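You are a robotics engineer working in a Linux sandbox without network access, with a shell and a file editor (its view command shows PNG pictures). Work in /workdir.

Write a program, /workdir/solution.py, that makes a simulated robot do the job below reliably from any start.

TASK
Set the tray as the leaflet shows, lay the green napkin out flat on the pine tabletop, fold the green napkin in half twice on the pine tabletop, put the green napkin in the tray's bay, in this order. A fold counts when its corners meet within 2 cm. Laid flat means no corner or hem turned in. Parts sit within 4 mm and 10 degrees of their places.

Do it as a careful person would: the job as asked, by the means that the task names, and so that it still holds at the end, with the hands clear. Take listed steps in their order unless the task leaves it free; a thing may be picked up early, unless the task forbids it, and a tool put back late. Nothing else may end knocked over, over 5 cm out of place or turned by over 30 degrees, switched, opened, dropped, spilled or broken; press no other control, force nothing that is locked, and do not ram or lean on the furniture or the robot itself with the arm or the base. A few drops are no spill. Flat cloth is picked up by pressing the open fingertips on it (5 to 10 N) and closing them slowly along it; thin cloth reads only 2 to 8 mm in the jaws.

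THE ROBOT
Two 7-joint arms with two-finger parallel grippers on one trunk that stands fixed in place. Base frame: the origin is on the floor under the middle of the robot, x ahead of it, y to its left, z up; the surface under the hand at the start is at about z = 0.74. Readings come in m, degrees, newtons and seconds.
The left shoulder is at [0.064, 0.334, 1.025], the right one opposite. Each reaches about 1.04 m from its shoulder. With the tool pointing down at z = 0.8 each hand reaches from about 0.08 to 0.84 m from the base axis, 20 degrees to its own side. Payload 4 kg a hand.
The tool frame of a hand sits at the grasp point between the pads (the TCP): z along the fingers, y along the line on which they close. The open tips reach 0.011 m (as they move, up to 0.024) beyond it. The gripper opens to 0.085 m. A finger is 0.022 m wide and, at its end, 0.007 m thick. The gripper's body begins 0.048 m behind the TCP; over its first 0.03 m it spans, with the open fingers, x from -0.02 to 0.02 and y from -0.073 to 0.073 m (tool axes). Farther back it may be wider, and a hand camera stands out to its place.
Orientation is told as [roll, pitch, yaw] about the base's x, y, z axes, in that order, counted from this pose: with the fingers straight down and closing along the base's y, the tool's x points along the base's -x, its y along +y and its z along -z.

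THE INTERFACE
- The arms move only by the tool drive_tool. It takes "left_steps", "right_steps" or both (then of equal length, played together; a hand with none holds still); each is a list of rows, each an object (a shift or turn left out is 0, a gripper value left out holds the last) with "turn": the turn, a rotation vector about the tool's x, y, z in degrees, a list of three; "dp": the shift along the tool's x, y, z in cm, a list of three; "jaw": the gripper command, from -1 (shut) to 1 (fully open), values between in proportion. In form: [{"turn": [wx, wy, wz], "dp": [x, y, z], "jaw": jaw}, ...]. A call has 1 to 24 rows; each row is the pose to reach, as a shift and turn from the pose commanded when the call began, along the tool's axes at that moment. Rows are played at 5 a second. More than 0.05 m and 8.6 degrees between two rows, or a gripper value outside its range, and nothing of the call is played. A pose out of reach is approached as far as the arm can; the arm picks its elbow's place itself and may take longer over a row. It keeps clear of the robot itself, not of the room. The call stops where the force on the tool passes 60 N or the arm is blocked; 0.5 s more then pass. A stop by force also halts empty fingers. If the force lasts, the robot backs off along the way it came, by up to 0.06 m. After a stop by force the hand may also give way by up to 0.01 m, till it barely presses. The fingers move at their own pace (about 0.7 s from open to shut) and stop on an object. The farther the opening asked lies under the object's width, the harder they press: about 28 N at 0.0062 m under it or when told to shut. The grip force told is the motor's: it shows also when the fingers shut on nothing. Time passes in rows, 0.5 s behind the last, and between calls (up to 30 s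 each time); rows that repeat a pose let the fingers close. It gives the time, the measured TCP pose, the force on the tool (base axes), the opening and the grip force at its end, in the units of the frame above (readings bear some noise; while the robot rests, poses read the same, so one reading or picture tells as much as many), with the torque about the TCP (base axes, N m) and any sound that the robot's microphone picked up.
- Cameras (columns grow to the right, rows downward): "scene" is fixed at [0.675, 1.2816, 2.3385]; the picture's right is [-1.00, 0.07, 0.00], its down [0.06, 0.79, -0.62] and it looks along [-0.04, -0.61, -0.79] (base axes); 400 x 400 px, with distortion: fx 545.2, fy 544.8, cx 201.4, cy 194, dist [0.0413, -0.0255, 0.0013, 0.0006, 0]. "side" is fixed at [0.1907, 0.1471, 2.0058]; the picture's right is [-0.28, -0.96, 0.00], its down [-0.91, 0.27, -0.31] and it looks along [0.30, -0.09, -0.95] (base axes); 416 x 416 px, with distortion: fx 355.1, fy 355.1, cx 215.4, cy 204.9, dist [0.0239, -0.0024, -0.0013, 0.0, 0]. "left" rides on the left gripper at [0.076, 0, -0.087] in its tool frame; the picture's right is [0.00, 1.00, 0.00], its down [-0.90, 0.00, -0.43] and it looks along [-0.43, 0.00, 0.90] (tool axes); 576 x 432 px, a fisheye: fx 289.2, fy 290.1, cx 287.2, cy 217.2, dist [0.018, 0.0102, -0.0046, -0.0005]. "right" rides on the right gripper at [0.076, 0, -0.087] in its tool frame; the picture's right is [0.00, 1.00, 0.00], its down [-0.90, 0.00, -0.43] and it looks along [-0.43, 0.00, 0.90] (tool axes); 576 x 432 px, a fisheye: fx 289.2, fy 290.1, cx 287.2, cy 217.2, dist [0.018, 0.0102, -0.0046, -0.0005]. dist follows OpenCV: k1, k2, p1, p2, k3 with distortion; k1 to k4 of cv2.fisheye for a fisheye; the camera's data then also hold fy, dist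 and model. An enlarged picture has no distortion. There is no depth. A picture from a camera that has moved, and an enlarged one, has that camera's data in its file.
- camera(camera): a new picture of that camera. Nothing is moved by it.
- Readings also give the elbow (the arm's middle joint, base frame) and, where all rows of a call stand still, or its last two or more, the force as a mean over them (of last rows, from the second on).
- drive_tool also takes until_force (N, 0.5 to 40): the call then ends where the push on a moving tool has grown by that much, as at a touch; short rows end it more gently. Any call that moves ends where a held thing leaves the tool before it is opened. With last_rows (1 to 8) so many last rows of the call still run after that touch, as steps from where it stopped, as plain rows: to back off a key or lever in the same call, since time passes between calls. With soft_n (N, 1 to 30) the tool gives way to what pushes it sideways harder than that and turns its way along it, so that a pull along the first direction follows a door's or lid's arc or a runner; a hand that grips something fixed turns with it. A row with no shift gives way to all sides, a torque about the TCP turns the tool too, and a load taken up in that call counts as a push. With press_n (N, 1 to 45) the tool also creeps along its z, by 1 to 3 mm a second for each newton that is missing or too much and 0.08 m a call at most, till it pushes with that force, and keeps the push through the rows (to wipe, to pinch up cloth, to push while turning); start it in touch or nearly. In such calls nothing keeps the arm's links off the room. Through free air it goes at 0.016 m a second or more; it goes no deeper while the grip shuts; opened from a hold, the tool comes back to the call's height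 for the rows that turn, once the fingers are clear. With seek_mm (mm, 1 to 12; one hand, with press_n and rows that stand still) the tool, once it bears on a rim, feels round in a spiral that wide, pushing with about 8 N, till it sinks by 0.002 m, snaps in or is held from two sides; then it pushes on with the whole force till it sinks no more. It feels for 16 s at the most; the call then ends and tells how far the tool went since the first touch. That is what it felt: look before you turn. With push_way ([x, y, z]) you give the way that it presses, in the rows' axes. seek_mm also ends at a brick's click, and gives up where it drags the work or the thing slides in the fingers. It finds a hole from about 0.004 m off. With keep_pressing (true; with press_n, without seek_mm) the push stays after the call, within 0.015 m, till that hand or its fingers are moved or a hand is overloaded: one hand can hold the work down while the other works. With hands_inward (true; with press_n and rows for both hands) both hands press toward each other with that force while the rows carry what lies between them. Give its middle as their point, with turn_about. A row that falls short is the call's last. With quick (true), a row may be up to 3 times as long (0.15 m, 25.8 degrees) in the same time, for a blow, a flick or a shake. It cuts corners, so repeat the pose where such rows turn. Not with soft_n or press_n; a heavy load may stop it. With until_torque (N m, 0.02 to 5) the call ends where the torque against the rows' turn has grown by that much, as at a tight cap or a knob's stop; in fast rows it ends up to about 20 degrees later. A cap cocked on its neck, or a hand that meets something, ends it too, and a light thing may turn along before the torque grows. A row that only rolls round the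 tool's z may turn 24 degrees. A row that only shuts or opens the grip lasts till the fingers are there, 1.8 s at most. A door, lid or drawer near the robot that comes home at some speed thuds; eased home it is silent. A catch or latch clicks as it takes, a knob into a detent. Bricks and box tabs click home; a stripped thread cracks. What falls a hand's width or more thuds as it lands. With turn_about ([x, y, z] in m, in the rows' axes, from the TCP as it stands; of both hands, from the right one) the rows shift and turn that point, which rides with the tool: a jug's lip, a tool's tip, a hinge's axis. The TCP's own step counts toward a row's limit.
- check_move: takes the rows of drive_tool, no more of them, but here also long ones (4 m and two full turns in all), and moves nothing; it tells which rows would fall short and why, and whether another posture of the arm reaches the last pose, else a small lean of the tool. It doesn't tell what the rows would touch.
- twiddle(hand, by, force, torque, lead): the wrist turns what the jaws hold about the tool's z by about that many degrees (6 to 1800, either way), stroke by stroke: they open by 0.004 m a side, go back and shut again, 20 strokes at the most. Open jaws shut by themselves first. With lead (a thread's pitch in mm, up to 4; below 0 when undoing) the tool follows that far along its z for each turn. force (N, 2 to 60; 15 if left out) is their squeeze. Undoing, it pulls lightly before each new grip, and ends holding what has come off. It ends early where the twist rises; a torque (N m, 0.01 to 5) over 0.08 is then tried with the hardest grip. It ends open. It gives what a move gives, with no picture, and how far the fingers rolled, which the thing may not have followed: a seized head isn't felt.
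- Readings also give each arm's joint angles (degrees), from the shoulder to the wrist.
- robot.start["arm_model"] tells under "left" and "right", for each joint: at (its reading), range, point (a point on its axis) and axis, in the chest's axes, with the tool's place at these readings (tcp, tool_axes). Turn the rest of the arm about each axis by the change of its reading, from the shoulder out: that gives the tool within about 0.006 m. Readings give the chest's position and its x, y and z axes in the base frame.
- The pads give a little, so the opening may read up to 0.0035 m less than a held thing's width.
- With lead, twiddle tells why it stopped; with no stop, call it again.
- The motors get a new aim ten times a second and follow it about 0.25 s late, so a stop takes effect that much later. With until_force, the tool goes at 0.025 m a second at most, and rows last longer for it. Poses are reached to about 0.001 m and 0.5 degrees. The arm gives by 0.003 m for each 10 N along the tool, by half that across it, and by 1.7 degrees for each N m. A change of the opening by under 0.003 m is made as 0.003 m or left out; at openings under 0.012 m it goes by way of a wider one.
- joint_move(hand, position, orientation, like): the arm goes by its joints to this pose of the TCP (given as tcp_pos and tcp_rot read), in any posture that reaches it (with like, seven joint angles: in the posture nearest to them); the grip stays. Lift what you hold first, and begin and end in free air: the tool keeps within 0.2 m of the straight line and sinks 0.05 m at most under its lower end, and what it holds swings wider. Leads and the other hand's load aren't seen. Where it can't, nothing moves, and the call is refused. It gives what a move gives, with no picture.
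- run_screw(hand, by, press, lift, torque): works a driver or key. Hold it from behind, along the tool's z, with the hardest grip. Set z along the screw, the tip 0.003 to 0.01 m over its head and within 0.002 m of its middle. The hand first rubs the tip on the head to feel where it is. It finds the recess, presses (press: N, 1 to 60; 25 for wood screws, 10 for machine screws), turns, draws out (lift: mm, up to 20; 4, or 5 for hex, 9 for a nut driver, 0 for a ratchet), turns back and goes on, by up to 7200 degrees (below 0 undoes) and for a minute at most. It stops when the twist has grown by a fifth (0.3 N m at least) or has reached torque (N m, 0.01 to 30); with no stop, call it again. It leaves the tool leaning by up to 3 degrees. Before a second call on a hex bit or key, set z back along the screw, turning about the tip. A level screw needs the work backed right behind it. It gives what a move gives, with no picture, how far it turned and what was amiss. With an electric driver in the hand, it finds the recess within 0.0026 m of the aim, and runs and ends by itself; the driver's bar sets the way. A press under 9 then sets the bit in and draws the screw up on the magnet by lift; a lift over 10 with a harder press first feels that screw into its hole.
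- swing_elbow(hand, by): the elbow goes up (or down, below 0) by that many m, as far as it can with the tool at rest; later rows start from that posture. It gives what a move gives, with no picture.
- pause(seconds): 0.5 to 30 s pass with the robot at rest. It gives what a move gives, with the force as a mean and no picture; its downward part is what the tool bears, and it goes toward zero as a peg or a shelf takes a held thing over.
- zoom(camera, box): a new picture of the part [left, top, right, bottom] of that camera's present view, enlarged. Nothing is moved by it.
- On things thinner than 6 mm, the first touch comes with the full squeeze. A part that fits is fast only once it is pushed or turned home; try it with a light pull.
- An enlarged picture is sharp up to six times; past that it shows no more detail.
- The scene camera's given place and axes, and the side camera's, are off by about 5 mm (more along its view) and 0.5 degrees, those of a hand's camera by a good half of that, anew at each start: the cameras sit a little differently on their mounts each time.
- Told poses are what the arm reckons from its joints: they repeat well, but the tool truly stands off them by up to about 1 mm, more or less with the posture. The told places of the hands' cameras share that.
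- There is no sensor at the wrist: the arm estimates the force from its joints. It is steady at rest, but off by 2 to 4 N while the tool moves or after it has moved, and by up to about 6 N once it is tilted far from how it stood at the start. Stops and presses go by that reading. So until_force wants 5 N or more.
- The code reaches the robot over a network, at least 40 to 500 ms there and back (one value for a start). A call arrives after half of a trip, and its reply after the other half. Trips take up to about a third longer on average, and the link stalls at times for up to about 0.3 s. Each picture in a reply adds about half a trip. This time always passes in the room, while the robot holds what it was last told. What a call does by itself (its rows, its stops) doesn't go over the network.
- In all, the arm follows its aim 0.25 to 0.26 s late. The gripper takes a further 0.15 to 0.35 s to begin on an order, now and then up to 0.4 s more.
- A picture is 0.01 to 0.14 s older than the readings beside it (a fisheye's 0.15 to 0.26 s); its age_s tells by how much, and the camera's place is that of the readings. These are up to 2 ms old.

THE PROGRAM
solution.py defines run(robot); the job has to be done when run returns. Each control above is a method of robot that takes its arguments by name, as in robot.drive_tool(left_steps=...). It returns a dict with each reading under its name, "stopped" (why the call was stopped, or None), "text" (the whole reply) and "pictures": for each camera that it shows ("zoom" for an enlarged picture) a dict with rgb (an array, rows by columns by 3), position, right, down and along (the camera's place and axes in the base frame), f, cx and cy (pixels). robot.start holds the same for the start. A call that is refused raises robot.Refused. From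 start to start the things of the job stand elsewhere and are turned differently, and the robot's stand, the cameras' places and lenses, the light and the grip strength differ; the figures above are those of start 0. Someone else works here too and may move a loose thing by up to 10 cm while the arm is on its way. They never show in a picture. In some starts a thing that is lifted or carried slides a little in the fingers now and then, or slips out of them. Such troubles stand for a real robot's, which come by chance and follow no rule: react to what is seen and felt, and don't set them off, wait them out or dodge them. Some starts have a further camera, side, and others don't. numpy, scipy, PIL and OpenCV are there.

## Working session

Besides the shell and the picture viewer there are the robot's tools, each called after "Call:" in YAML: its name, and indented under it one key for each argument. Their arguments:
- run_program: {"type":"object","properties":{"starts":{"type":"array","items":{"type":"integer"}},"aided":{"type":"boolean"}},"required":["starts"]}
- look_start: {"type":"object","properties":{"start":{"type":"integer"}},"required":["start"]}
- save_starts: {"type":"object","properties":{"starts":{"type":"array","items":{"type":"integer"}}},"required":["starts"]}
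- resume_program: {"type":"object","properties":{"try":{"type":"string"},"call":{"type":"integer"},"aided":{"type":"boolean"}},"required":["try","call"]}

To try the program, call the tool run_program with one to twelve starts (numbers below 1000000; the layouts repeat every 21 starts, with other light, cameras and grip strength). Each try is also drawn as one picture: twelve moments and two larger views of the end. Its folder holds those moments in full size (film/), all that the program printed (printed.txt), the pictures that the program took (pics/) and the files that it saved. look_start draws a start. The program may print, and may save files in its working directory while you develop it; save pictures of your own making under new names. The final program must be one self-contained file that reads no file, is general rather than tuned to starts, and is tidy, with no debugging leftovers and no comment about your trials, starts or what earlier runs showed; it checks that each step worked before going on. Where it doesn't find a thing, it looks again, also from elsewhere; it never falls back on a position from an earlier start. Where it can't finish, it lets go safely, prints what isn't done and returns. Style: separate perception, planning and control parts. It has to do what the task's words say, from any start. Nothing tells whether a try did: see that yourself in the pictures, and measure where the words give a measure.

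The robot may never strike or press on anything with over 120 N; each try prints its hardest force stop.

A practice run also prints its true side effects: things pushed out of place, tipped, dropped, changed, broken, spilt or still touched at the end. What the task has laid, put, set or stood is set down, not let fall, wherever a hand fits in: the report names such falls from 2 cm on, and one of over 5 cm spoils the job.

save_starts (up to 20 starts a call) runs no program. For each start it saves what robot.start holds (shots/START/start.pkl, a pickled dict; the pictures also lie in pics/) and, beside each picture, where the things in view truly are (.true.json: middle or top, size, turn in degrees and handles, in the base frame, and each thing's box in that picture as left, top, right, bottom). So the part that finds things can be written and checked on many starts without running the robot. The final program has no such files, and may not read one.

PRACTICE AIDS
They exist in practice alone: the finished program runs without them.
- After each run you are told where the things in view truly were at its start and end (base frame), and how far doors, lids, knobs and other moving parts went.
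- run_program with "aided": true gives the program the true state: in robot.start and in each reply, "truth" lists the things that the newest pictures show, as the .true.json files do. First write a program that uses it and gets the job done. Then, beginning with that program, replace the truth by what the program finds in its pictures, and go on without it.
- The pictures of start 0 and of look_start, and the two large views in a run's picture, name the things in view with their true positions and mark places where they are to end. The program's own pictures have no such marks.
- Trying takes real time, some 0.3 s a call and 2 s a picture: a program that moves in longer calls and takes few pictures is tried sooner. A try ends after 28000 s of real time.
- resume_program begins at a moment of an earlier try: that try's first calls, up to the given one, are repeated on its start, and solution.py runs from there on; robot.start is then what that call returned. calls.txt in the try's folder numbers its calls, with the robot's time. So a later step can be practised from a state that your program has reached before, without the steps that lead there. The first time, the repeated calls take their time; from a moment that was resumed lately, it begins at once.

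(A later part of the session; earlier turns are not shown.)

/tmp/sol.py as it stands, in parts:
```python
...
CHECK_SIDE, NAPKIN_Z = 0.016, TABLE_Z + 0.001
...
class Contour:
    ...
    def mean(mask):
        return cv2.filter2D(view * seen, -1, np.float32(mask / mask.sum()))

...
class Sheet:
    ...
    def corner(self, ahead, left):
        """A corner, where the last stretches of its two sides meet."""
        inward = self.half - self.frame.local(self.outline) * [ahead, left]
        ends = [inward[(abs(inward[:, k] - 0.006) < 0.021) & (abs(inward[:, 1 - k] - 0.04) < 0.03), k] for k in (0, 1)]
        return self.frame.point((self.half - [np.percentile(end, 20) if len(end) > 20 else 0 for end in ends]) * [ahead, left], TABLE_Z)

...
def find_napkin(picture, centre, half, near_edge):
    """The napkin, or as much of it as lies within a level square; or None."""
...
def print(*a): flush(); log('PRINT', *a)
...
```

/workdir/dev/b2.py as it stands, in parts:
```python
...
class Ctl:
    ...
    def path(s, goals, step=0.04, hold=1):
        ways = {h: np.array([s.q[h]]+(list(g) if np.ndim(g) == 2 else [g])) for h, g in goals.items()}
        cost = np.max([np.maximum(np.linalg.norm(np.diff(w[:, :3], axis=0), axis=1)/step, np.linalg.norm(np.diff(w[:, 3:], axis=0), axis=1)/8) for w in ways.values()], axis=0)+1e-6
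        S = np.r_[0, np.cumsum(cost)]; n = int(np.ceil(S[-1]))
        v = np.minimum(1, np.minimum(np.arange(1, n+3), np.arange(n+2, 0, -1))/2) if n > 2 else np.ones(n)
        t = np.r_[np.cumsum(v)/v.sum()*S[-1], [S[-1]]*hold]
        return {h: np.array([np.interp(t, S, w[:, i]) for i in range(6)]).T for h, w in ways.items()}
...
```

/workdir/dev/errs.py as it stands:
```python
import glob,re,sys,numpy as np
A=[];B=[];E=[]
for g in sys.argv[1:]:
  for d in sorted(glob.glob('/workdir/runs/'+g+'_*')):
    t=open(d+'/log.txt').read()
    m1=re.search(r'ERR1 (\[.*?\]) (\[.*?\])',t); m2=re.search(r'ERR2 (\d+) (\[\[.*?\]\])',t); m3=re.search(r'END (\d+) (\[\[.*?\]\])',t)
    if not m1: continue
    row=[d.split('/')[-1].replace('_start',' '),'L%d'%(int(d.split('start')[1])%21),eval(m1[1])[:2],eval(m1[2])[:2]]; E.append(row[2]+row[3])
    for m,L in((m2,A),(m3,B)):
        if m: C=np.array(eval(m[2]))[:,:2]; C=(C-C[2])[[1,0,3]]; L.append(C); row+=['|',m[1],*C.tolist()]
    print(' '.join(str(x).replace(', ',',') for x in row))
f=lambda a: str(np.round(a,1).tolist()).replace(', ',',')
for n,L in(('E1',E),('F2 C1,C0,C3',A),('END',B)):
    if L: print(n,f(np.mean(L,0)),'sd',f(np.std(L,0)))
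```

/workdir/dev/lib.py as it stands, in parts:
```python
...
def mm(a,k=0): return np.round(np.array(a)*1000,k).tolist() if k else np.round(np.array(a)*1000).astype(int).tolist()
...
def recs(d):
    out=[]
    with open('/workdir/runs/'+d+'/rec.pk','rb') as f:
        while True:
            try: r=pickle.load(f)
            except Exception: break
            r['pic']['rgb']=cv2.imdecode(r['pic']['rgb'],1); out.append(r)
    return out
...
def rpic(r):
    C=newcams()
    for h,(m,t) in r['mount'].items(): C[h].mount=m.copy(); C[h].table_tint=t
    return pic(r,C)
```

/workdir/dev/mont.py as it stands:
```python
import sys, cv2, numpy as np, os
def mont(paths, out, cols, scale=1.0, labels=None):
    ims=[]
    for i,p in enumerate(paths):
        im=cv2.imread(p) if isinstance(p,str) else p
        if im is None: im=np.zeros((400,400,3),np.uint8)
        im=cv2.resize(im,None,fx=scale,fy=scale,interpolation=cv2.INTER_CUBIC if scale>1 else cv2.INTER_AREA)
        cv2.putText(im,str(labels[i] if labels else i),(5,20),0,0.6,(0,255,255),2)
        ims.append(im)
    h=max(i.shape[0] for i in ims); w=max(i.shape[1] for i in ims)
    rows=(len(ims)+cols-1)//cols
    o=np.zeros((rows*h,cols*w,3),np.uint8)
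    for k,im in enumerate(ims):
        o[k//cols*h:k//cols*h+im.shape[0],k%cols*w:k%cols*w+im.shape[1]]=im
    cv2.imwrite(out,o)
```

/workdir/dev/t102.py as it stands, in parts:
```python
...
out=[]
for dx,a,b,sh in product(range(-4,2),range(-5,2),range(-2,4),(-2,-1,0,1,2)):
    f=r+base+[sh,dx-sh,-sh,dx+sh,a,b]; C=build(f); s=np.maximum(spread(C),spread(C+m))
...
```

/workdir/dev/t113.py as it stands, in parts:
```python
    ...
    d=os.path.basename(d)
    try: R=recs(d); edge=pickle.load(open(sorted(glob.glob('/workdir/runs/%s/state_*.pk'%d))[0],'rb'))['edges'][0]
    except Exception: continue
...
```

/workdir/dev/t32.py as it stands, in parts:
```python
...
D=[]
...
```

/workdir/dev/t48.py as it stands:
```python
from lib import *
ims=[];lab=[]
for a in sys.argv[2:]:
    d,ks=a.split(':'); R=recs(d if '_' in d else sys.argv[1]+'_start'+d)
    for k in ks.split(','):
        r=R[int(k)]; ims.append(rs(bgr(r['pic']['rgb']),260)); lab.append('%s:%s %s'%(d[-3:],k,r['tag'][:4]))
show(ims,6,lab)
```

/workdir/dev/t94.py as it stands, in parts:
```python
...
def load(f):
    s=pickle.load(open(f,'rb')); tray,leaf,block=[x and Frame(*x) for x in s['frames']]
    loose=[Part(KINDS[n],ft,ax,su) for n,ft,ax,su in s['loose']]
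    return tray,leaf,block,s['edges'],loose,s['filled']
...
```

```bash
cd /workdir/dev; ls ../runs/042_start2100; cat t103.py; python t103.py 056 059 060 | sed 's/, /,/g'
```

```text
calls.txt
film
film.png
pics
printed.txt
solution.py
from lib import *
def tn(r):
    o=[o for o in r['truth'] if o['name']=='green napkin']; return np.array(o[0]['own_corners']) if o else None
f=lambda a: str(mm(a)).replace(' ','')
for n in sys.argv[1:]:
  rows=[]
  for d in sorted(glob.glob('/workdir/runs/%s_*'%n)):
    d=os.path.basename(d); R=recs(d); pre=[i for i,r in enumerate(R) if r['tag']=='pre' and r['cam']=='left']
    if len(pre)<2: continue
    i=pre[1]; h=max(j for j in range(i) if R[j]['tag']=='hem'); H,N,P,Q=tn(R[h]),tn(R[i-1]),tn(R[i]),tn(R[i+1])
    if any(x is None for x in (H,N,P,Q)): continue
    top=lambda C:np.maximum(C[0],C[3])[:2]; low=lambda C:np.maximum(C[1],C[2])[:2]
    tN,tP=(np.array(R[j]['st']['left_tcp_pos'])[:2] for j in (i-1,i))
    row=[(low(H)-top(H))[1],*(low(N)-low(H)),(top(N)-top(H))[1],*(tP-tN),*(low(P)-low(N)),*(top(P)-low(P)),*(top(Q)-top(P)),*(low(Q)-low(P)),*(top(Q)-low(Q))]
    rows.append(row); r=np.array(row)
    print(d[-4:],'dyH',f(r[0]),'lowarc',f(r[1:3]),'toparc',f(r[3]),'hand',f(r[4:6]),'lowland',f(r[6:8]),'pre',f(r[8:10]),'rel',f(r[10:12]),f(r[12:14]),'p',f(r[14:16]),'uH',f((H[0]-H[3])[:2]),'uQ',f((Q[0]-Q[3])[:2]),'lH',f((H[1]-H[2])[:2]))
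  print(n,'mean',f(np.mean(rows,0)),'sd',f(np.std(rows,0)))
2292 dyH -3 lowarc [-93,3] toparc -6 hand [36,4] lowland [0,0] pre [-30,-1] rel [28,4] [0,0] p [-2,3] uH [3,3] uQ [3,6] lH [-5,-3]
2294 dyH -7 lowarc [-94,3] toparc -3 hand [41,1] lowland [0,0] pre [-28,2] rel [28,3] [0,0] p [0,5] uH [-3,3] uQ [13,7] lH [-11,-2]
2296 dyH -8 lowarc [-90,3] toparc -2 hand [38,5] lowland [0,0] pre [-30,7] rel [27,1] [0,0] p [-3,8] uH [5,4] uQ [-3,16] lH [-13,-7]
2298 dyH -7 lowarc [-96,3] toparc -4 hand [31,-2] lowland [0,0] pre [-30,-2] rel [29,3] [0,0] p [-1,1] uH [3,2] uQ [4,9] lH [-7,-1]
2299 dyH -7 lowarc [-98,-4] toparc -6 hand [33,-6] lowland [-2,0] pre [-27,-2] rel [34,5] [0,0] p [7,3] uH [3,4] uQ [-2,12] lH [-7,3]
2300 dyH -4 lowarc [-98,-1] toparc -1 hand [29,-1] lowland [0,0] pre [-30,3] rel [30,3] [1,-1] p [-1,7] uH [5,6] uQ [1,12] lH [-4,-6]
2301 dyH -4 lowarc [-98,-17] toparc -4 hand [37,-24] lowland [-1,0] pre [-23,-7] rel [34,-2] [1,-1] p [10,-8] uH [2,9] uQ [9,13] lH [-10,13]
2302 dyH -12 lowarc [-92,0] toparc -1 hand [47,-7] lowland [0,0] pre [-23,4] rel [32,-1] [0,0] p [9,3] uH [-2,9] uQ [8,11] lH [-6,-2]
2304 dyH -10 lowarc [-94,5] toparc -2 hand [42,3] lowland [0,0] pre [-28,6] rel [28,1] [0,0] p [0,7] uH [-5,3] uQ [9,8] lH [-9,-5]
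2305 dyH -6 lowarc [-98,1] toparc -6 hand [33,1] lowland [0,0] pre [-27,0] rel [28,3] [1,0] p [0,3] uH [4,6] uQ [0,11] lH [-5,-8]
2306 dyH -8 lowarc [-91,2] toparc -2 hand [40,-2] lowland [-1,2] pre [-27,0] rel [30,4] [1,0] p [2,4] uH [1,7] uQ [2,10] lH [-7,-4]
2307 dyH -14 lowarc [-92,1] toparc -2 hand [48,-8] lowland [0,0] pre [-27,4] rel [29,3] [0,0] p [2,7] uH [-6,5] uQ [11,9] lH [-10,-1]
056 mean [-8,-95,0,-3,38,-3,0,0,-27,1,30,2,0,0,2,4] sd [3,3,6,2,6,8,1,1,2,4,2,2,0,0,4,4]
2352 dyH 1 lowarc [-91,6] toparc -6 hand [30,10] lowland [-3,0] pre [-33,-3] rel [30,6] [1,0] p [-4,3] uH [-1,-4] uQ [6,-2] lH [-9,-3]
2353 dyH -9 lowarc [-89,6] toparc -3 hand [33,0] lowland [-2,1] pre [-31,-1] rel [31,1] [0,0] p [0,0] uH [0,2] uQ [6,6] lH [-5,-2]
2354 dyH -12 lowarc [-98,9] toparc -2 hand [29,1] lowland [-1,1] pre [-37,1] rel [28,0] [0,0] p [-9,1] uH [-8,-7] uQ [11,-5] lH [-16,-5]
2355 dyH -7 lowarc [-93,1] toparc -2 hand [35,-2] lowland [-1,0] pre [-32,3] rel [31,1] [0,0] p [-1,4] uH [1,7] uQ [4,11] lH [-6,-7]
2356 dyH -5 lowarc [-94,2] toparc -4 hand [28,3] lowland [1,-4] pre [-39,6] rel [41,-1] [0,1] p [2,4] uH [-5,-1] uQ [14,1] lH [-12,2]
2358 dyH -10 lowarc [-96,4] toparc -4 hand [36,-3] lowland [0,0] pre [-30,-1] rel [32,1] [0,0] p [2,0] uH [-1,0] uQ [5,5] lH [-5,-5]
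2359 dyH -6 lowarc [-92,7] toparc -2 hand [31,8] lowland [2,0] pre [-36,5] rel [29,1] [1,0] p [-8,6] uH [4,2] uQ [-1,7] lH [-6,0]
2360 dyH -6 lowarc [-96,3] toparc -4 hand [38,-4] lowland [1,-2] pre [-29,-2] rel [26,2] [-1,2] p [-2,-2] uH [-3,-1] uQ [10,0] lH [-6,-4]
2362 dyH -5 lowarc [-93,0] toparc -6 hand [35,2] lowland [0,0] pre [-31,1] rel [30,6] [0,0] p [-1,7] uH [2,3] uQ [4,8] lH [-8,-4]
2364 dyH -11 lowarc [-94,1] toparc -6 hand [34,-11] lowland [-1,0] pre [-35,-6] rel [31,0] [0,0] p [-4,-6] uH [-7,-2] uQ [11,-1] lH [-19,3]
2366 dyH -8 lowarc [-95,7] toparc -2 hand [36,-2] lowland [-1,-1] pre [-29,-2] rel [30,2] [0,0] p [1,0] uH [1,-1] uQ [5,3] lH [-7,-3]
2368 dyH 0 lowarc [-94,3] toparc -10 hand [29,5] lowland [0,0] pre [-34,-8] rel [24,9] [0,2] p [-10,-1] uH [4,1] uQ [1,5] lH [-5,1]
059 mean [-7,-94,4,-4,33,1,0,0,-33,-1,30,2,0,0,-3,1] sd [4,2,3,2,3,5,1,1,3,4,4,3,0,1,4,3]
2357 dyH -10 lowarc [-97,5] toparc -1 hand [39,2] lowland [0,0] pre [-27,6] rel [28,3] [0,0] p [1,9] uH [-4,4] uQ [9,10] lH [-9,-2]
2361 dyH -11 lowarc [-96,3] toparc -3 hand [32,-5] lowland [-3,-3] pre [-30,5] rel [32,3] [1,1] p [1,7] uH [-1,3] uQ [5,7] lH [-9,-3]
2365 dyH -2 lowarc [-90,4] toparc -3 hand [26,7] lowland [1,0] pre [-38,1] rel [29,3] [0,0] p [-9,4] uH [5,1] uQ [2,2] lH [-2,-6]
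2367 dyH -4 lowarc [-96,0] toparc -2 hand [36,2] lowland [0,0] pre [-31,4] rel [28,2] [0,0] p [-3,6] uH [0,4] uQ [2,9] lH [-7,-8]
2369 dyH -12 lowarc [-96,4] toparc -5 hand [38,0] lowland [0,0] pre [-28,4] rel [29,2] [0,0] p [1,6] uH [-2,6] uQ [10,9] lH [-6,-4]
2370 dyH -6 lowarc [-98,-2] toparc -4 hand [33,1] lowland [0,0] pre [-28,4] rel [28,4] [0,0] p [0,8] uH [-1,6] uQ [3,11] lH [-7,-10]
2371 dyH -1 lowarc [-92,8] toparc -9 hand [32,15] lowland [-1,1] pre [-33,-2] rel [31,4] [2,-1] p [-4,3] uH [1,-3] uQ [4,4] lH [-6,-4]
2372 dyH -3 lowarc [-94,5] toparc -4 hand [32,11] lowland [-1,0] pre [-31,4] rel [30,5] [0,0] p [-1,9] uH [2,2] uQ [-1,9] lH [-7,-3]
2374 dyH -8 lowarc [-98,1] toparc -5 hand [27,2] lowland [0,0] pre [-35,4] rel [26,4] [0,0] p [-9,8] uH [0,2] uQ [7,7] lH [-9,-5]
2375 dyH -12 lowarc [-96,0] toparc -3 hand [31,-2] lowland [-3,-4] pre [-29,11] rel [35,-3] [1,2] p [5,6] uH [-2,2] uQ [7,12] lH [-11,-3]
2385 dyH -7 lowarc [-96,-6] toparc -8 hand [36,-8] lowland [-3,0] pre [-28,-3] rel [35,7] [0,0] p [7,4] uH [-5,1] uQ [9,6] lH [-14,2]
060 mean [-7,-95,2,-4,33,2,-1,-1,-31,3,30,3,0,0,-1,6] sd [4,2,4,2,4,6,1,1,3,4,3,2,1,1,5,2]
```

```bash
cd /workdir/dev; cat > t115.py <<'EOF'
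from lib import *
import re
def tn(r):
    o=[o for o in r['truth'] if o['name']=='green napkin']; return np.array(o[0]['own_corners']) if o else None
f=lambda a: str(mm(a)).replace(' ','')
rows=[]
for n in sys.argv[1:]:
  for d in sorted(glob.glob('/workdir/runs/%s_*'%n)):
    cmd={'056':(-16,6),'059':(-18.5,5.5),'060':(-18,6),'050':(-19,3.5)}.get(n,(-18,6))
    d=os.path.basename(d); R=recs(d); pre=[i for i,r in enumerate(R) if r['tag']=='pre' and r['cam']=='left']
    if len(pre)<2 or d[-4:]=='2301': continue
    edge=pickle.load(open(sorted(glob.glob('/workdir/runs/%s/state_*.pk'%d))[0],'rb'))['edges'][0]
    i=pre[1]; h=max(j for j in range(i) if R[j]['tag']=='hem'); H,N,P,Q=tn(R[h]),tn(R[i-1]),tn(R[i]),tn(R[i+1])
    if any(x is None for x in (H,N,P,Q)): continue
    top=lambda C:np.maximum(C[0],C[3])[:2]; low=lambda C:np.maximum(C[1],C[2])[:2]
    near=np.array([min(H[0,0],H[3,0]),max(H[0,1],H[3,1])])
    S=find_napkin(rpic(R[h-1]),np.r_[H[:,0].mean(),H[:,1].mean()-.085,NAPKIN_Z],.3,edge); sv=S.corner(-1,1)[:2]
    c=find_napkin(rpic(R[h]),np.r_[sv,NAPKIN_Z],.09,edge).corner(-1,1)[:2]
    fc=find_napkin(rpic(R[i-1]),np.r_[edge+.245,c[1],NAPKIN_Z],.09,edge).corner(1,1)[:2]
    p=top(Q)-low(Q)-np.array(cmd)/1000
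    row=[*(sv-near),*(c-near),*(fc-low(N)),*p,edge-near[0],*(H[0]-H[3])[:2],H[0,2]-.74,H[3,2]-.74,*(N[1]-N[2])[:2],*(Q[0]-Q[3])[:2]]; rows.append(row); r=np.array(row)
    print(d[-4:],'surv',f(r[:2]),'close',f(r[2:4]),'far',f(r[4:6]),'p-cmd',f(r[6:8]),'ov',f(r[8]),'uH',f(r[9:11]),'z',f(r[11:13]),'l',f(r[13:15]),'uQ',f(r[15:17]))
rows=np.array(rows)*1000; np.save('t115.npy',rows); print(rows.mean(0).round(1)); print(rows.std(0).round(1))
EOF
python t115.py 056 059 060 | sed 's/, /,/g'
```

```text
2292 surv [-1,2] close [-2,2] far [0,0] p-cmd [14,-3] ov 15 uH [3,3] z [1,0] l [-7,-3] uQ [3,6]
2294 surv [-2,3] close [-3,0] far [-1,0] p-cmd [16,-1] ov 12 uH [-3,3] z [1,0] l [-11,-2] uQ [13,7]
2296 surv [-1,2] close [-3,-4] far [0,0] p-cmd [13,2] ov 13 uH [5,4] z [0,-1] l [-16,-8] uQ [-3,16]
2298 surv [-1,4] close [-4,1] far [0,-3] p-cmd [15,-5] ov 14 uH [3,2] z [0,-1] l [-8,-1] uQ [4,9]
2299 surv [-3,3] close [-2,0] far [0,-2] p-cmd [23,-3] ov 13 uH [3,4] z [0,0] l [-7,2] uQ [-2,12]
2300 surv [1,1] close [-1,2] far [0,0] p-cmd [15,1] ov 15 uH [5,6] z [1,-1] l [-6,-5] uQ [1,12]
2302 surv [-6,1] close [-5,-6] far [6,-5] p-cmd [25,-3] ov 11 uH [-2,9] z [0,0] l [-6,-2] uQ [8,11]
2304 surv [-6,5] close [-5,-5] far [1,-3] p-cmd [16,1] ov 11 uH [-5,3] z [1,0] l [-8,-5] uQ [9,8]
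2305 surv [0,1] close [-1,-2] far [2,-3] p-cmd [16,-3] ov 15 uH [4,6] z [1,-1] l [-6,-6] uQ [0,11]
2306 surv [-1,3] close [-5,-1] far [3,-1] p-cmd [18,-2] ov 13 uH [1,7] z [0,-1] l [-6,-4] uQ [2,10]
2307 surv [-3,2] close [-6,-4] far [1,-5] p-cmd [18,1] ov 10 uH [-6,5] z [2,0] l [-10,-2] uQ [11,9]
2352 surv [1,6] close [-7,-1] far [1,0] p-cmd [15,-2] ov 18 uH [-1,-4] z [-1,-1] l [-8,-3] uQ [6,-2]
2353 surv [-2,1] close [-4,0] far [0,-2] p-cmd [18,-6] ov 14 uH [0,2] z [0,-1] l [-8,0] uQ [6,6]
2354 surv [-2,5] close [-8,-1] far [-1,-1] p-cmd [9,-4] ov 14 uH [-8,-7] z [1,0] l [-15,-5] uQ [11,-5]
2355 surv [-6,2] close [-7,-4] far [1,-4] p-cmd [17,-1] ov 10 uH [1,7] z [1,0] l [-7,-7] uQ [4,11]
2356 surv [-1,6] close [-6,-1] far [0,-2] p-cmd [20,-1] ov 17 uH [-5,-1] z [-1,-1] l [-12,2] uQ [14,1]
2358 surv [-3,5] close [-1,3] far [1,0] p-cmd [20,-6] ov 12 uH [-1,0] z [1,0] l [-6,-5] uQ [5,5]
2359 surv [-1,3] close [-4,-2] far [0,0] p-cmd [11,1] ov 14 uH [4,2] z [1,-1] l [-7,-2] uQ [-1,7]
2360 surv [-3,7] close [-4,4] far [0,-2] p-cmd [16,-8] ov 9 uH [-3,-1] z [1,1] l [-7,-3] uQ [10,0]
2362 surv [-3,2] close [-3,0] far [0,1] p-cmd [17,2] ov 13 uH [2,3] z [0,0] l [-10,-4] uQ [4,8]
2364 surv [-4,8] close [-6,2] far [-1,-2] p-cmd [14,-12] ov 15 uH [-7,-2] z [2,0] l [-19,2] uQ [11,-1]
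2366 surv [-4,4] close [-7,-1] far [1,-3] p-cmd [20,-6] ov 11 uH [1,-1] z [1,0] l [-9,-2] uQ [5,3]
2368 surv [-2,6] close [-2,5] far [-2,2] p-cmd [8,-7] ov 15 uH [4,1] z [0,-1] l [-6,1] uQ [1,5]
2357 surv [-7,3] close [-5,-4] far [4,-3] p-cmd [19,3] ov 11 uH [-4,4] z [1,0] l [-9,-3] uQ [9,10]
2361 surv [-5,3] close [-8,-3] far [0,-3] p-cmd [19,1] ov 12 uH [-1,3] z [1,0] l [-9,-4] uQ [5,7]
2365 surv [1,6] close [-6,0] far [-1,-1] p-cmd [9,-2] ov 15 uH [5,1] z [0,-1] l [-5,-4] uQ [2,2]
2367 surv [-4,5] close [-6,-3] far [1,-2] p-cmd [15,0] ov 11 uH [0,4] z [0,0] l [-7,-8] uQ [2,9]
2369 surv [-6,3] close [-5,-4] far [3,-2] p-cmd [19,0] ov 10 uH [-2,6] z [1,0] l [-9,-1] uQ [10,9]
2370 surv [-4,0] close [-3,-3] far [2,-1] p-cmd [18,2] ov 12 uH [-1,6] z [1,0] l [-8,-10] uQ [3,11]
2371 surv [-3,4] close [-5,0] far [0,2] p-cmd [14,-3] ov 14 uH [1,-3] z [1,0] l [-7,-4] uQ [4,4]
2372 surv [-3,2] close [-6,-4] far [2,-1] p-cmd [17,3] ov 13 uH [2,2] z [1,0] l [-7,-3] uQ [-1,9]
2374 surv [-5,4] close [-9,-2] far [-1,1] p-cmd [9,2] ov 10 uH [0,2] z [1,0] l [-10,-5] uQ [7,7]
2375 surv [1,4] close [-4,-3] far [0,1] p-cmd [23,0] ov 14 uH [-2,2] z [1,0] l [-10,-3] uQ [7,12]
2385 surv [-4,6] close [-3,1] far [0,1] p-cmd [25,-2] ov 14 uH [-5,1] z [0,0] l [-14,2] uQ [9,6]
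[-2.7  3.6 -4.5 -1.   0.6 -1.3 16.6 -1.8 13.  -0.4  2.3  0.6 -0.3 -8.8 -3.1  5.3  6.9]
[2.1 1.9 2.  2.6 1.5 1.8 4.2 3.3 2.  3.6 3.3 0.7 0.5 3.1 2.9 4.4 4.5]
```

```bash
cd /workdir/dev; python - <<'EOF'
import numpy as np
R=np.load('t115.npy'); N='svx svy cx cy fx fy px py ov uHx uHy z0 z3 lx ly uQx uQy'.split(); D=dict(zip(N,R.T))
D['dcx']=D['cx']-D['svx']; D['dcy']=D['cy']-D['svy']; D['sov']=D['ov']-D['svx']; D['cov']=D['ov']-D['cx']
def reg(y,*xs):
    A=np.c_[np.ones(len(R)),*[D[x] for x in xs]]; c=np.linalg.lstsq(A,D[y],rcond=None)[0]; r=D[y]-A@c; s=np.sqrt(r@r/(len(r)-len(c))); se=s*np.sqrt(np.diag(np.linalg.inv(A.T@A)))
    print(y,'=',' '.join('%+.2f(%.2f)%s'%(a,b,n) for a,b,n in zip(c,se,('',)+xs)),'res %.1f'%s)
reg('px','cx','fx'); reg('px','cx','fx','ov'); reg('px','cx','fx','uHx'); reg('px','cx','fx','uHx','lx','ov'); reg('px','dcx','cov')
reg('py','cy','fy'); reg('py','cy','fy','uHy'); reg('py','dcy'); reg('cy','uHy','uHx'); reg('svy','uHy','uHx'); reg('fy','ly','lx'); reg('fx','ly','lx'); reg('cx','uHy','uHx','ov'); reg('uQx','uHx'); reg('uQy','uHy')
EOF
```

```text
px = +17.54(1.54) +0.40(0.31)cx +1.46(0.41)fx res 3.7
px = +21.26(5.52) +0.47(0.33)cx +1.34(0.45)fx -0.26(0.37)ov res 3.7
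px = +18.91(1.51) +0.73(0.31)cx +1.37(0.38)fx -0.46(0.18)uHx res 3.4
px = +20.61(5.44) +0.77(0.33)cx +1.36(0.46)fx -0.41(0.23)uHx -0.08(0.26)lx -0.17(0.35)ov res 3.5
px = +17.08(8.15) +0.83(0.52)dcx +0.06(0.51)cov res 4.0
py = -1.85(0.43) -1.20(0.16)cy +0.96(0.24)fy res 2.1
py = -2.27(0.42) -1.07(0.16)cy +1.10(0.22)fy +0.31(0.11)uHy res 1.9
py = -3.71(1.21) -0.41(0.23)dcy res 3.2
cy = +0.05(0.49) -0.43(0.12)uHy +0.25(0.11)uHx res 2.3
svy = +4.40(0.30) -0.37(0.07)uHy -0.10(0.07)uHx res 1.4
fy = -1.78(1.11) +0.02(0.11)ly -0.07(0.11)lx res 1.9
fx = +1.74(0.89) -0.07(0.09)ly +0.15(0.08)lx res 1.5
cx = -10.65(2.65) +0.24(0.11)uHy +0.10(0.10)uHx +0.43(0.19)ov res 1.8
uQx = +4.88(0.37) -1.08(0.10)uHx res 2.1
uQy = +4.23(0.50) +1.16(0.12)uHy res 2.4
```

```bash
cd /workdir/dev; sed -i 's/range(-4,2),range(-5,2),range(-2,4)/range(-3,4),range(-3,3),range(-6,3)/' t102.py; python t102.py 050 056 059 060 | grep -v '^ \[\|^\[\[' | head -22; python t48.py 060 2363:53,54,55,56,57,58,59,60,61,62,63,64
```

```text
050 u [6.4 6.3] l [-9.8 -4.8] p [-3.3  2.4] sd [4.4 4.5 4.4 4.6 2.2 2.7]
   move [[1.0, -2.3], [2.6, -0.4], [-1.0, 3.4], [-2.6, -0.6]]
056 u [ 4.6 10.3] l [-8.4 -2.2] p [1.9 3.6] sd [5.1 2.7 2.6 5.2 4.2 4.1]
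   move [[1.0, -3.0], [1.9, 0.8], [-1.2, 2.5], [-1.7, -0.2]]
059 u [6.3 3.3] l [-9.  -2.5] p [-2.8  1.3] sd [4.2 4.7 3.9 3.  4.  3.5]
   move [[1.5, -2.1], [1.2, -0.2], [0.2, 2.2], [-2.9, 0.1]]
060 u [5.1 7.9] l [-8.1 -4.3] p [-1.   6.4] sd [3.4 2.9 2.5 3.2 4.8 2. ]
   move [[0.5, -2.5], [1.9, -0.5], [0.1, 3.2], [-2.5, -0.2]]
45 [4.5 4.  3.6 4.3 4.2 3.4]
[ 0.157 16.166  1.     1.    -3.     0.   ]
[ 0.157 16.212  1.     1.    -2.     0.   ]
[ 0.157 16.179  0.     1.    -3.     0.   ]
[ 0.158 16.253  1.     2.    -3.     0.   ]
[ 0.159 16.238  0.     2.    -4.     0.   ]
[ 0.159 16.142  0.     1.    -4.     0.   ]
[ 0.16  16.198  1.     0.    -2.     0.   ]
[ 0.16  16.158  0.     0.    -3.     0.   ]
[array([ 0.198, 16.881,  0.   ,  0.   ,  0.   ,  0.   ])]
flipped
[-3.5, 0, 0, 0, 0, 0] [ 0.027 12.194  2.     2.     3.   ]
[-3.5, 2, 0, -2, 0, 0] [ 0.04  12.347  2.     2.     3.   ]
[-2, 2, -2, -2, 0, 0] [ 0.034 12.154  2.     1.     3.   ]
```

View /workdir/dev/a.png

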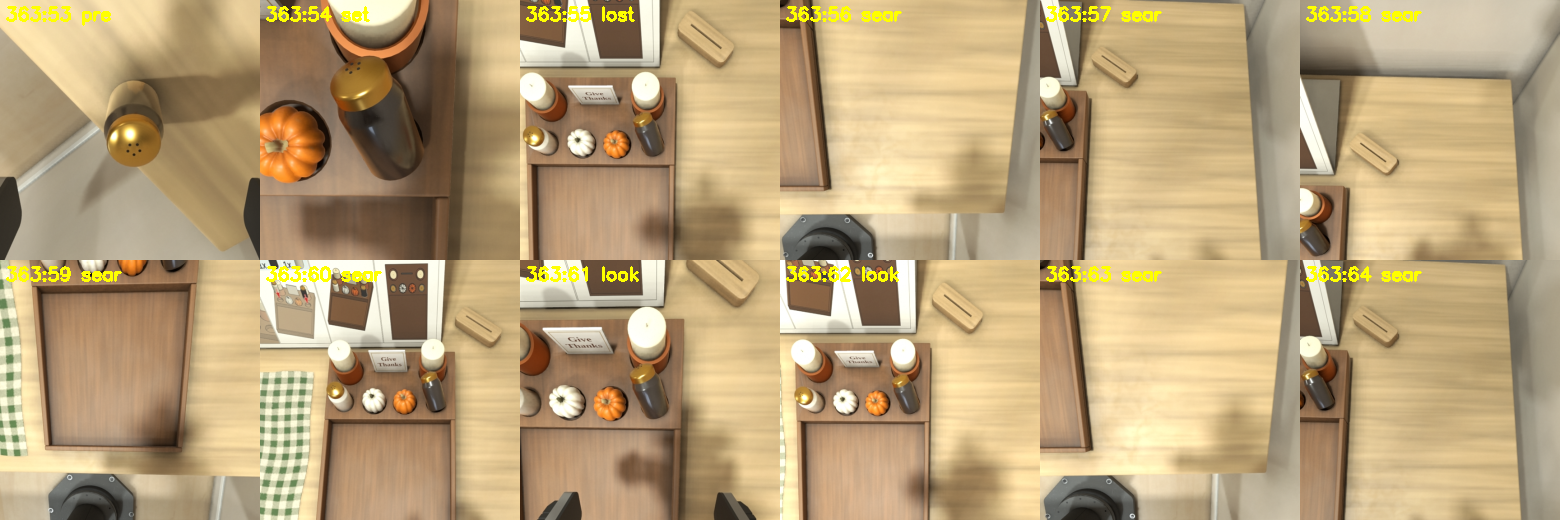

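```bash
cd /workdir; for n in 045 046 047 048; do python dev/errs.py $n 2>/dev/null | cut -c1-130; done; python dev/errs.py 058 | cut -c1-130
```

```text
046 2141 L20 [-3,1] [11,-6] | 29 [3,10] [-21,-6] [-2,13] | 142 [17,-13] [2,15] [54,124]
046 2142 L0 [-8,0] [5,-5]
046 2143 L1 [-3,-3] [2,-11]
046 2144 L2 [-2,-5] [3,-14] | 67 [66,1] [40,-8] [38,0] | 178 [-102,-146] [-107,-121] [-56,-33]
046 2145 L3 [-1,1] [7,-4] | 24 [3,9] [-13,-9] [-11,-6] | 26 [10,-6] [-8,13] [-9,11]
046 2146 L4 [-3,-1] [3,-8]
046 2147 L5 [-3,1] [6,-5] | 15 [3,7] [0,-8] [3,-2] | 18 [9,-6] [-6,-2] [-9,-3]
046 2148 L6 [-7,5] [7,-4] | 23 [11,8] [-6,4] [7,23] | 123 [7,-12] [3,2] [61,98]
046 2149 L7 [9,7] [6,-10] | 182 [-81,157] [5,6] [7,-2] | 149 [105,95] [4,-5] [-5,-6]
046 2150 L8 [-3,-3] [4,-3] | 20 [13,-4] [3,-10] [1,-5]
046 2152 L10 [-6,4] [3,-4] | 11 [3,0] [-5,-8] [0,1] | 13 [1,-3] [-7,5] [-10,4]
046 2154 L12 [-8,0] [5,-4] | 17 [2,7] [3,-10] [4,0] | 19 [12,-10] [-8,-8] [-8,-7]
E1 [-3.2,0.6,5.2,-6.5] sd [4.3,3.3,2.4,3.3]
F2 C1,C0,C3 [[2.6,21.7],[0.7,-5.4],[5.2,2.4]] sd [[35.3,48.1],[16.0,5.7],[12.7,8.9]]
END [[7.4,-12.6],[-15.9,-12.6],[2.2,23.5]] sd [[52.0,60.8],[34.8,41.7],[35.5,52.3]]
047 2155 L13 [5,-3] [9,-8] | 14 [-8,-10] [-3,-10] [-8,-11] | 16 [13,-5] [15,-1] [13,-9]
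047 2156 L14 [2,3] [13,-5] | 13 [-7,-11] [-7,-5] [-12,-5] | 16 [12,-5] [12,-5] [8,-14]
047 2157 L15 [-8,4] [8,-2] | 15 [-5,-9] [-6,7] [-5,-2] | 15 [12,-1] [-2,-6] [6,-7]
047 2158 L16 [6,4] [8,-6] | 13 [-9,-7] [0,-13] [-1,-9] | 21 [13,-4] [20,8] [9,-5]
047 2160 L18 [1,4] [9,-4] | 13 [-8,-7] [-7,-6] [-7,-10] | 14 [8,-7] [12,-7] [9,-10]
047 2163 L0 [-3,-2] [5,-10] | 13 [-10,-4] [-7,7] [-12,-2] | 16 [7,-6] [0,-4] [4,-15]
047 2164 L1 [1,-5] [3,-15] | 18 [-14,-2] [-5,1] [-16,-6] | 21 [2,-16] [3,-5] [6,-20]
047 2165 L2 [-1,-1] [5,-10] | 23 [-11,-4] [-8,-7] [-13,-20] | 22 [6,-10] [12,-6] [14,-17]
047 2170 L7 [6,4] [12,-13] | 22 [-17,-12] [-8,-7] [-11,0] | 24 [17,-17] [11,-3] [2,-12]
047 2171 L8 [-4,-4] [4,-3] | 15 [-6,-1] [4,2] [-7,-8] | 14 [-3,-8] [-2,2] [8,-10]
047 2175 L12 [1,-1] [3,-10] | 16 [-12,-1] [-10,1] [-15,-4] | 21 [5,-11] [5,-11] [10,-19]
047 2191 L7 [2,4] [4,-6] | 11 [-7,-5] [-8,-2] [-9,-5] | 10 [6,-5] [7,-6] [6,-7]
E1 [0.7,0.6,6.9,-7.7] sd [4.0,3.4,3.3,3.9]
F2 C1,C0,C3 [[-9.5,-6.1],[-5.4,-2.7],[-9.7,-6.8]] sd [[3.4,3.7],[3.8,6.1],[4.1,5.1]]
END [[8.2,-7.9],[7.8,-3.7],[7.9,-12.1]] sd [[5.3,4.6],[6.8,4.7],[3.3,4.7]]
048 2205 L0 [-10,-3] [2,-7] | 17 [-7,-2] [5,10] [-3,-5] | 14 [6,-3] [1,8] [10,-3]
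048 2206 L1 [-9,-3] [-1,-7] | 17 [-7,1] [6,4] [-4,-10] | 14 [1,-7] [1,6] [9,-6]
048 2208 L3 [-11,0] [1,-7] | 15 [-7,0] [6,7] [-1,-6] | 13 [4,-5] [1,8] [8,-2]
048 2209 L4 [-11,3] [-1,-3] | 17 [-4,0] [10,2] [7,-13] | 15 [1,-3] [-1,9] [10,9]
048 2212 L7 [-5,2] [0,-3] | 15 [-6,0] [8,6] [5,-3] | 12 [-1,-4] [0,8] [-1,4]
048 2213 L8 [-13,-6] [2,-4] | 18 [-5,-2] [7,9] [-2,-6] | 16 [3,-5] [-2,7] [10,-3]
048 2215 L10 [-6,-2] [-3,-7] | 13 [-7,4] [6,4] [-3,-4] | 16 [-2,-9] [1,7] [8,-7]
048 2217 L12 [-7,-3] [2,-9] | 22 [-9,-3] [12,4] [1,-9] | 23 [6,-12] [0,11] [11,-3]
048 2219 L14 [-7,-4] [-4,-10] | 16 [-9,5] [5,10] [-5,-3] | 15 [1,-7] [0,6] [8,-6]
048 2220 L15 [-8,3] [-1,-6] | 17 [-7,1] [6,1] [5,-11] | 14 [-1,-7] [0,7] [8,4]
048 2221 L16 [-8,1] [-2,-5] | 20 [-7,3] [11,0] [4,-14] | 17 [-2,-6] [-4,11] [10,3]
048 2223 L18 [-7,0] [-2,-6] | 13 [-6,2] [0,4] [-6,-9] | 13 [0,-5] [-1,1] [8,-8]
E1 [-8.5,-1.0,-0.6,-6.2] sd [2.3,2.8,1.9,2.1]
F2 C1,C0,C3 [[-6.8,0.8],[6.8,5.1],[-0.2,-7.8]] sd [[1.4,2.3],[3.1,3.2],[4.2,3.6]]
END [[1.3,-6.1],[-0.3,7.4],[8.2,-1.5]] sd [[2.7,2.5],[1.4,2.5],[3.0,5.1]]
058 2331 L0 [7,11] [-3,1] | 18 [-1,4] [-3,-14] [-5,-9] | 20 [3,1] [20,0] [16,-2]
058 2340 L9 [9,5] [-1,-5] | 18 [-7,4] [0,-12] [-3,-3] | 17 [-1,-4] [15,-1] [7,-8]
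058 2343 L12 [5,12] [-4,1] | 21 [-1,4] [-15,-12] [-18,-3]
058 2345 L14 [7,6] [-1,-3] | 19 [-3,4] [-1,-15] [-3,-6] | 22 [-3,1] [19,2] [11,-2]
058 2348 L17 [13,7] [-2,-2] | 12 [-3,2] [-8,-9] [-9,-6] | 18 [3,3] [18,-3] [14,-7]
E1 [8.2,8.2,-2.2,-1.6] sd [2.7,2.8,1.2,2.3]
F2 C1,C0,C3 [[-3.0,3.6],[-5.4,-12.4],[-7.6,-5.4]] sd [[2.2,0.8],[5.5,2.1],[5.6,2.2]]
END [[0.5,0.2],[18.0,-0.5],[12.0,-4.8]] sd [[2.6,2.6],[1.9,1.8],[3.4,2.8]]
```

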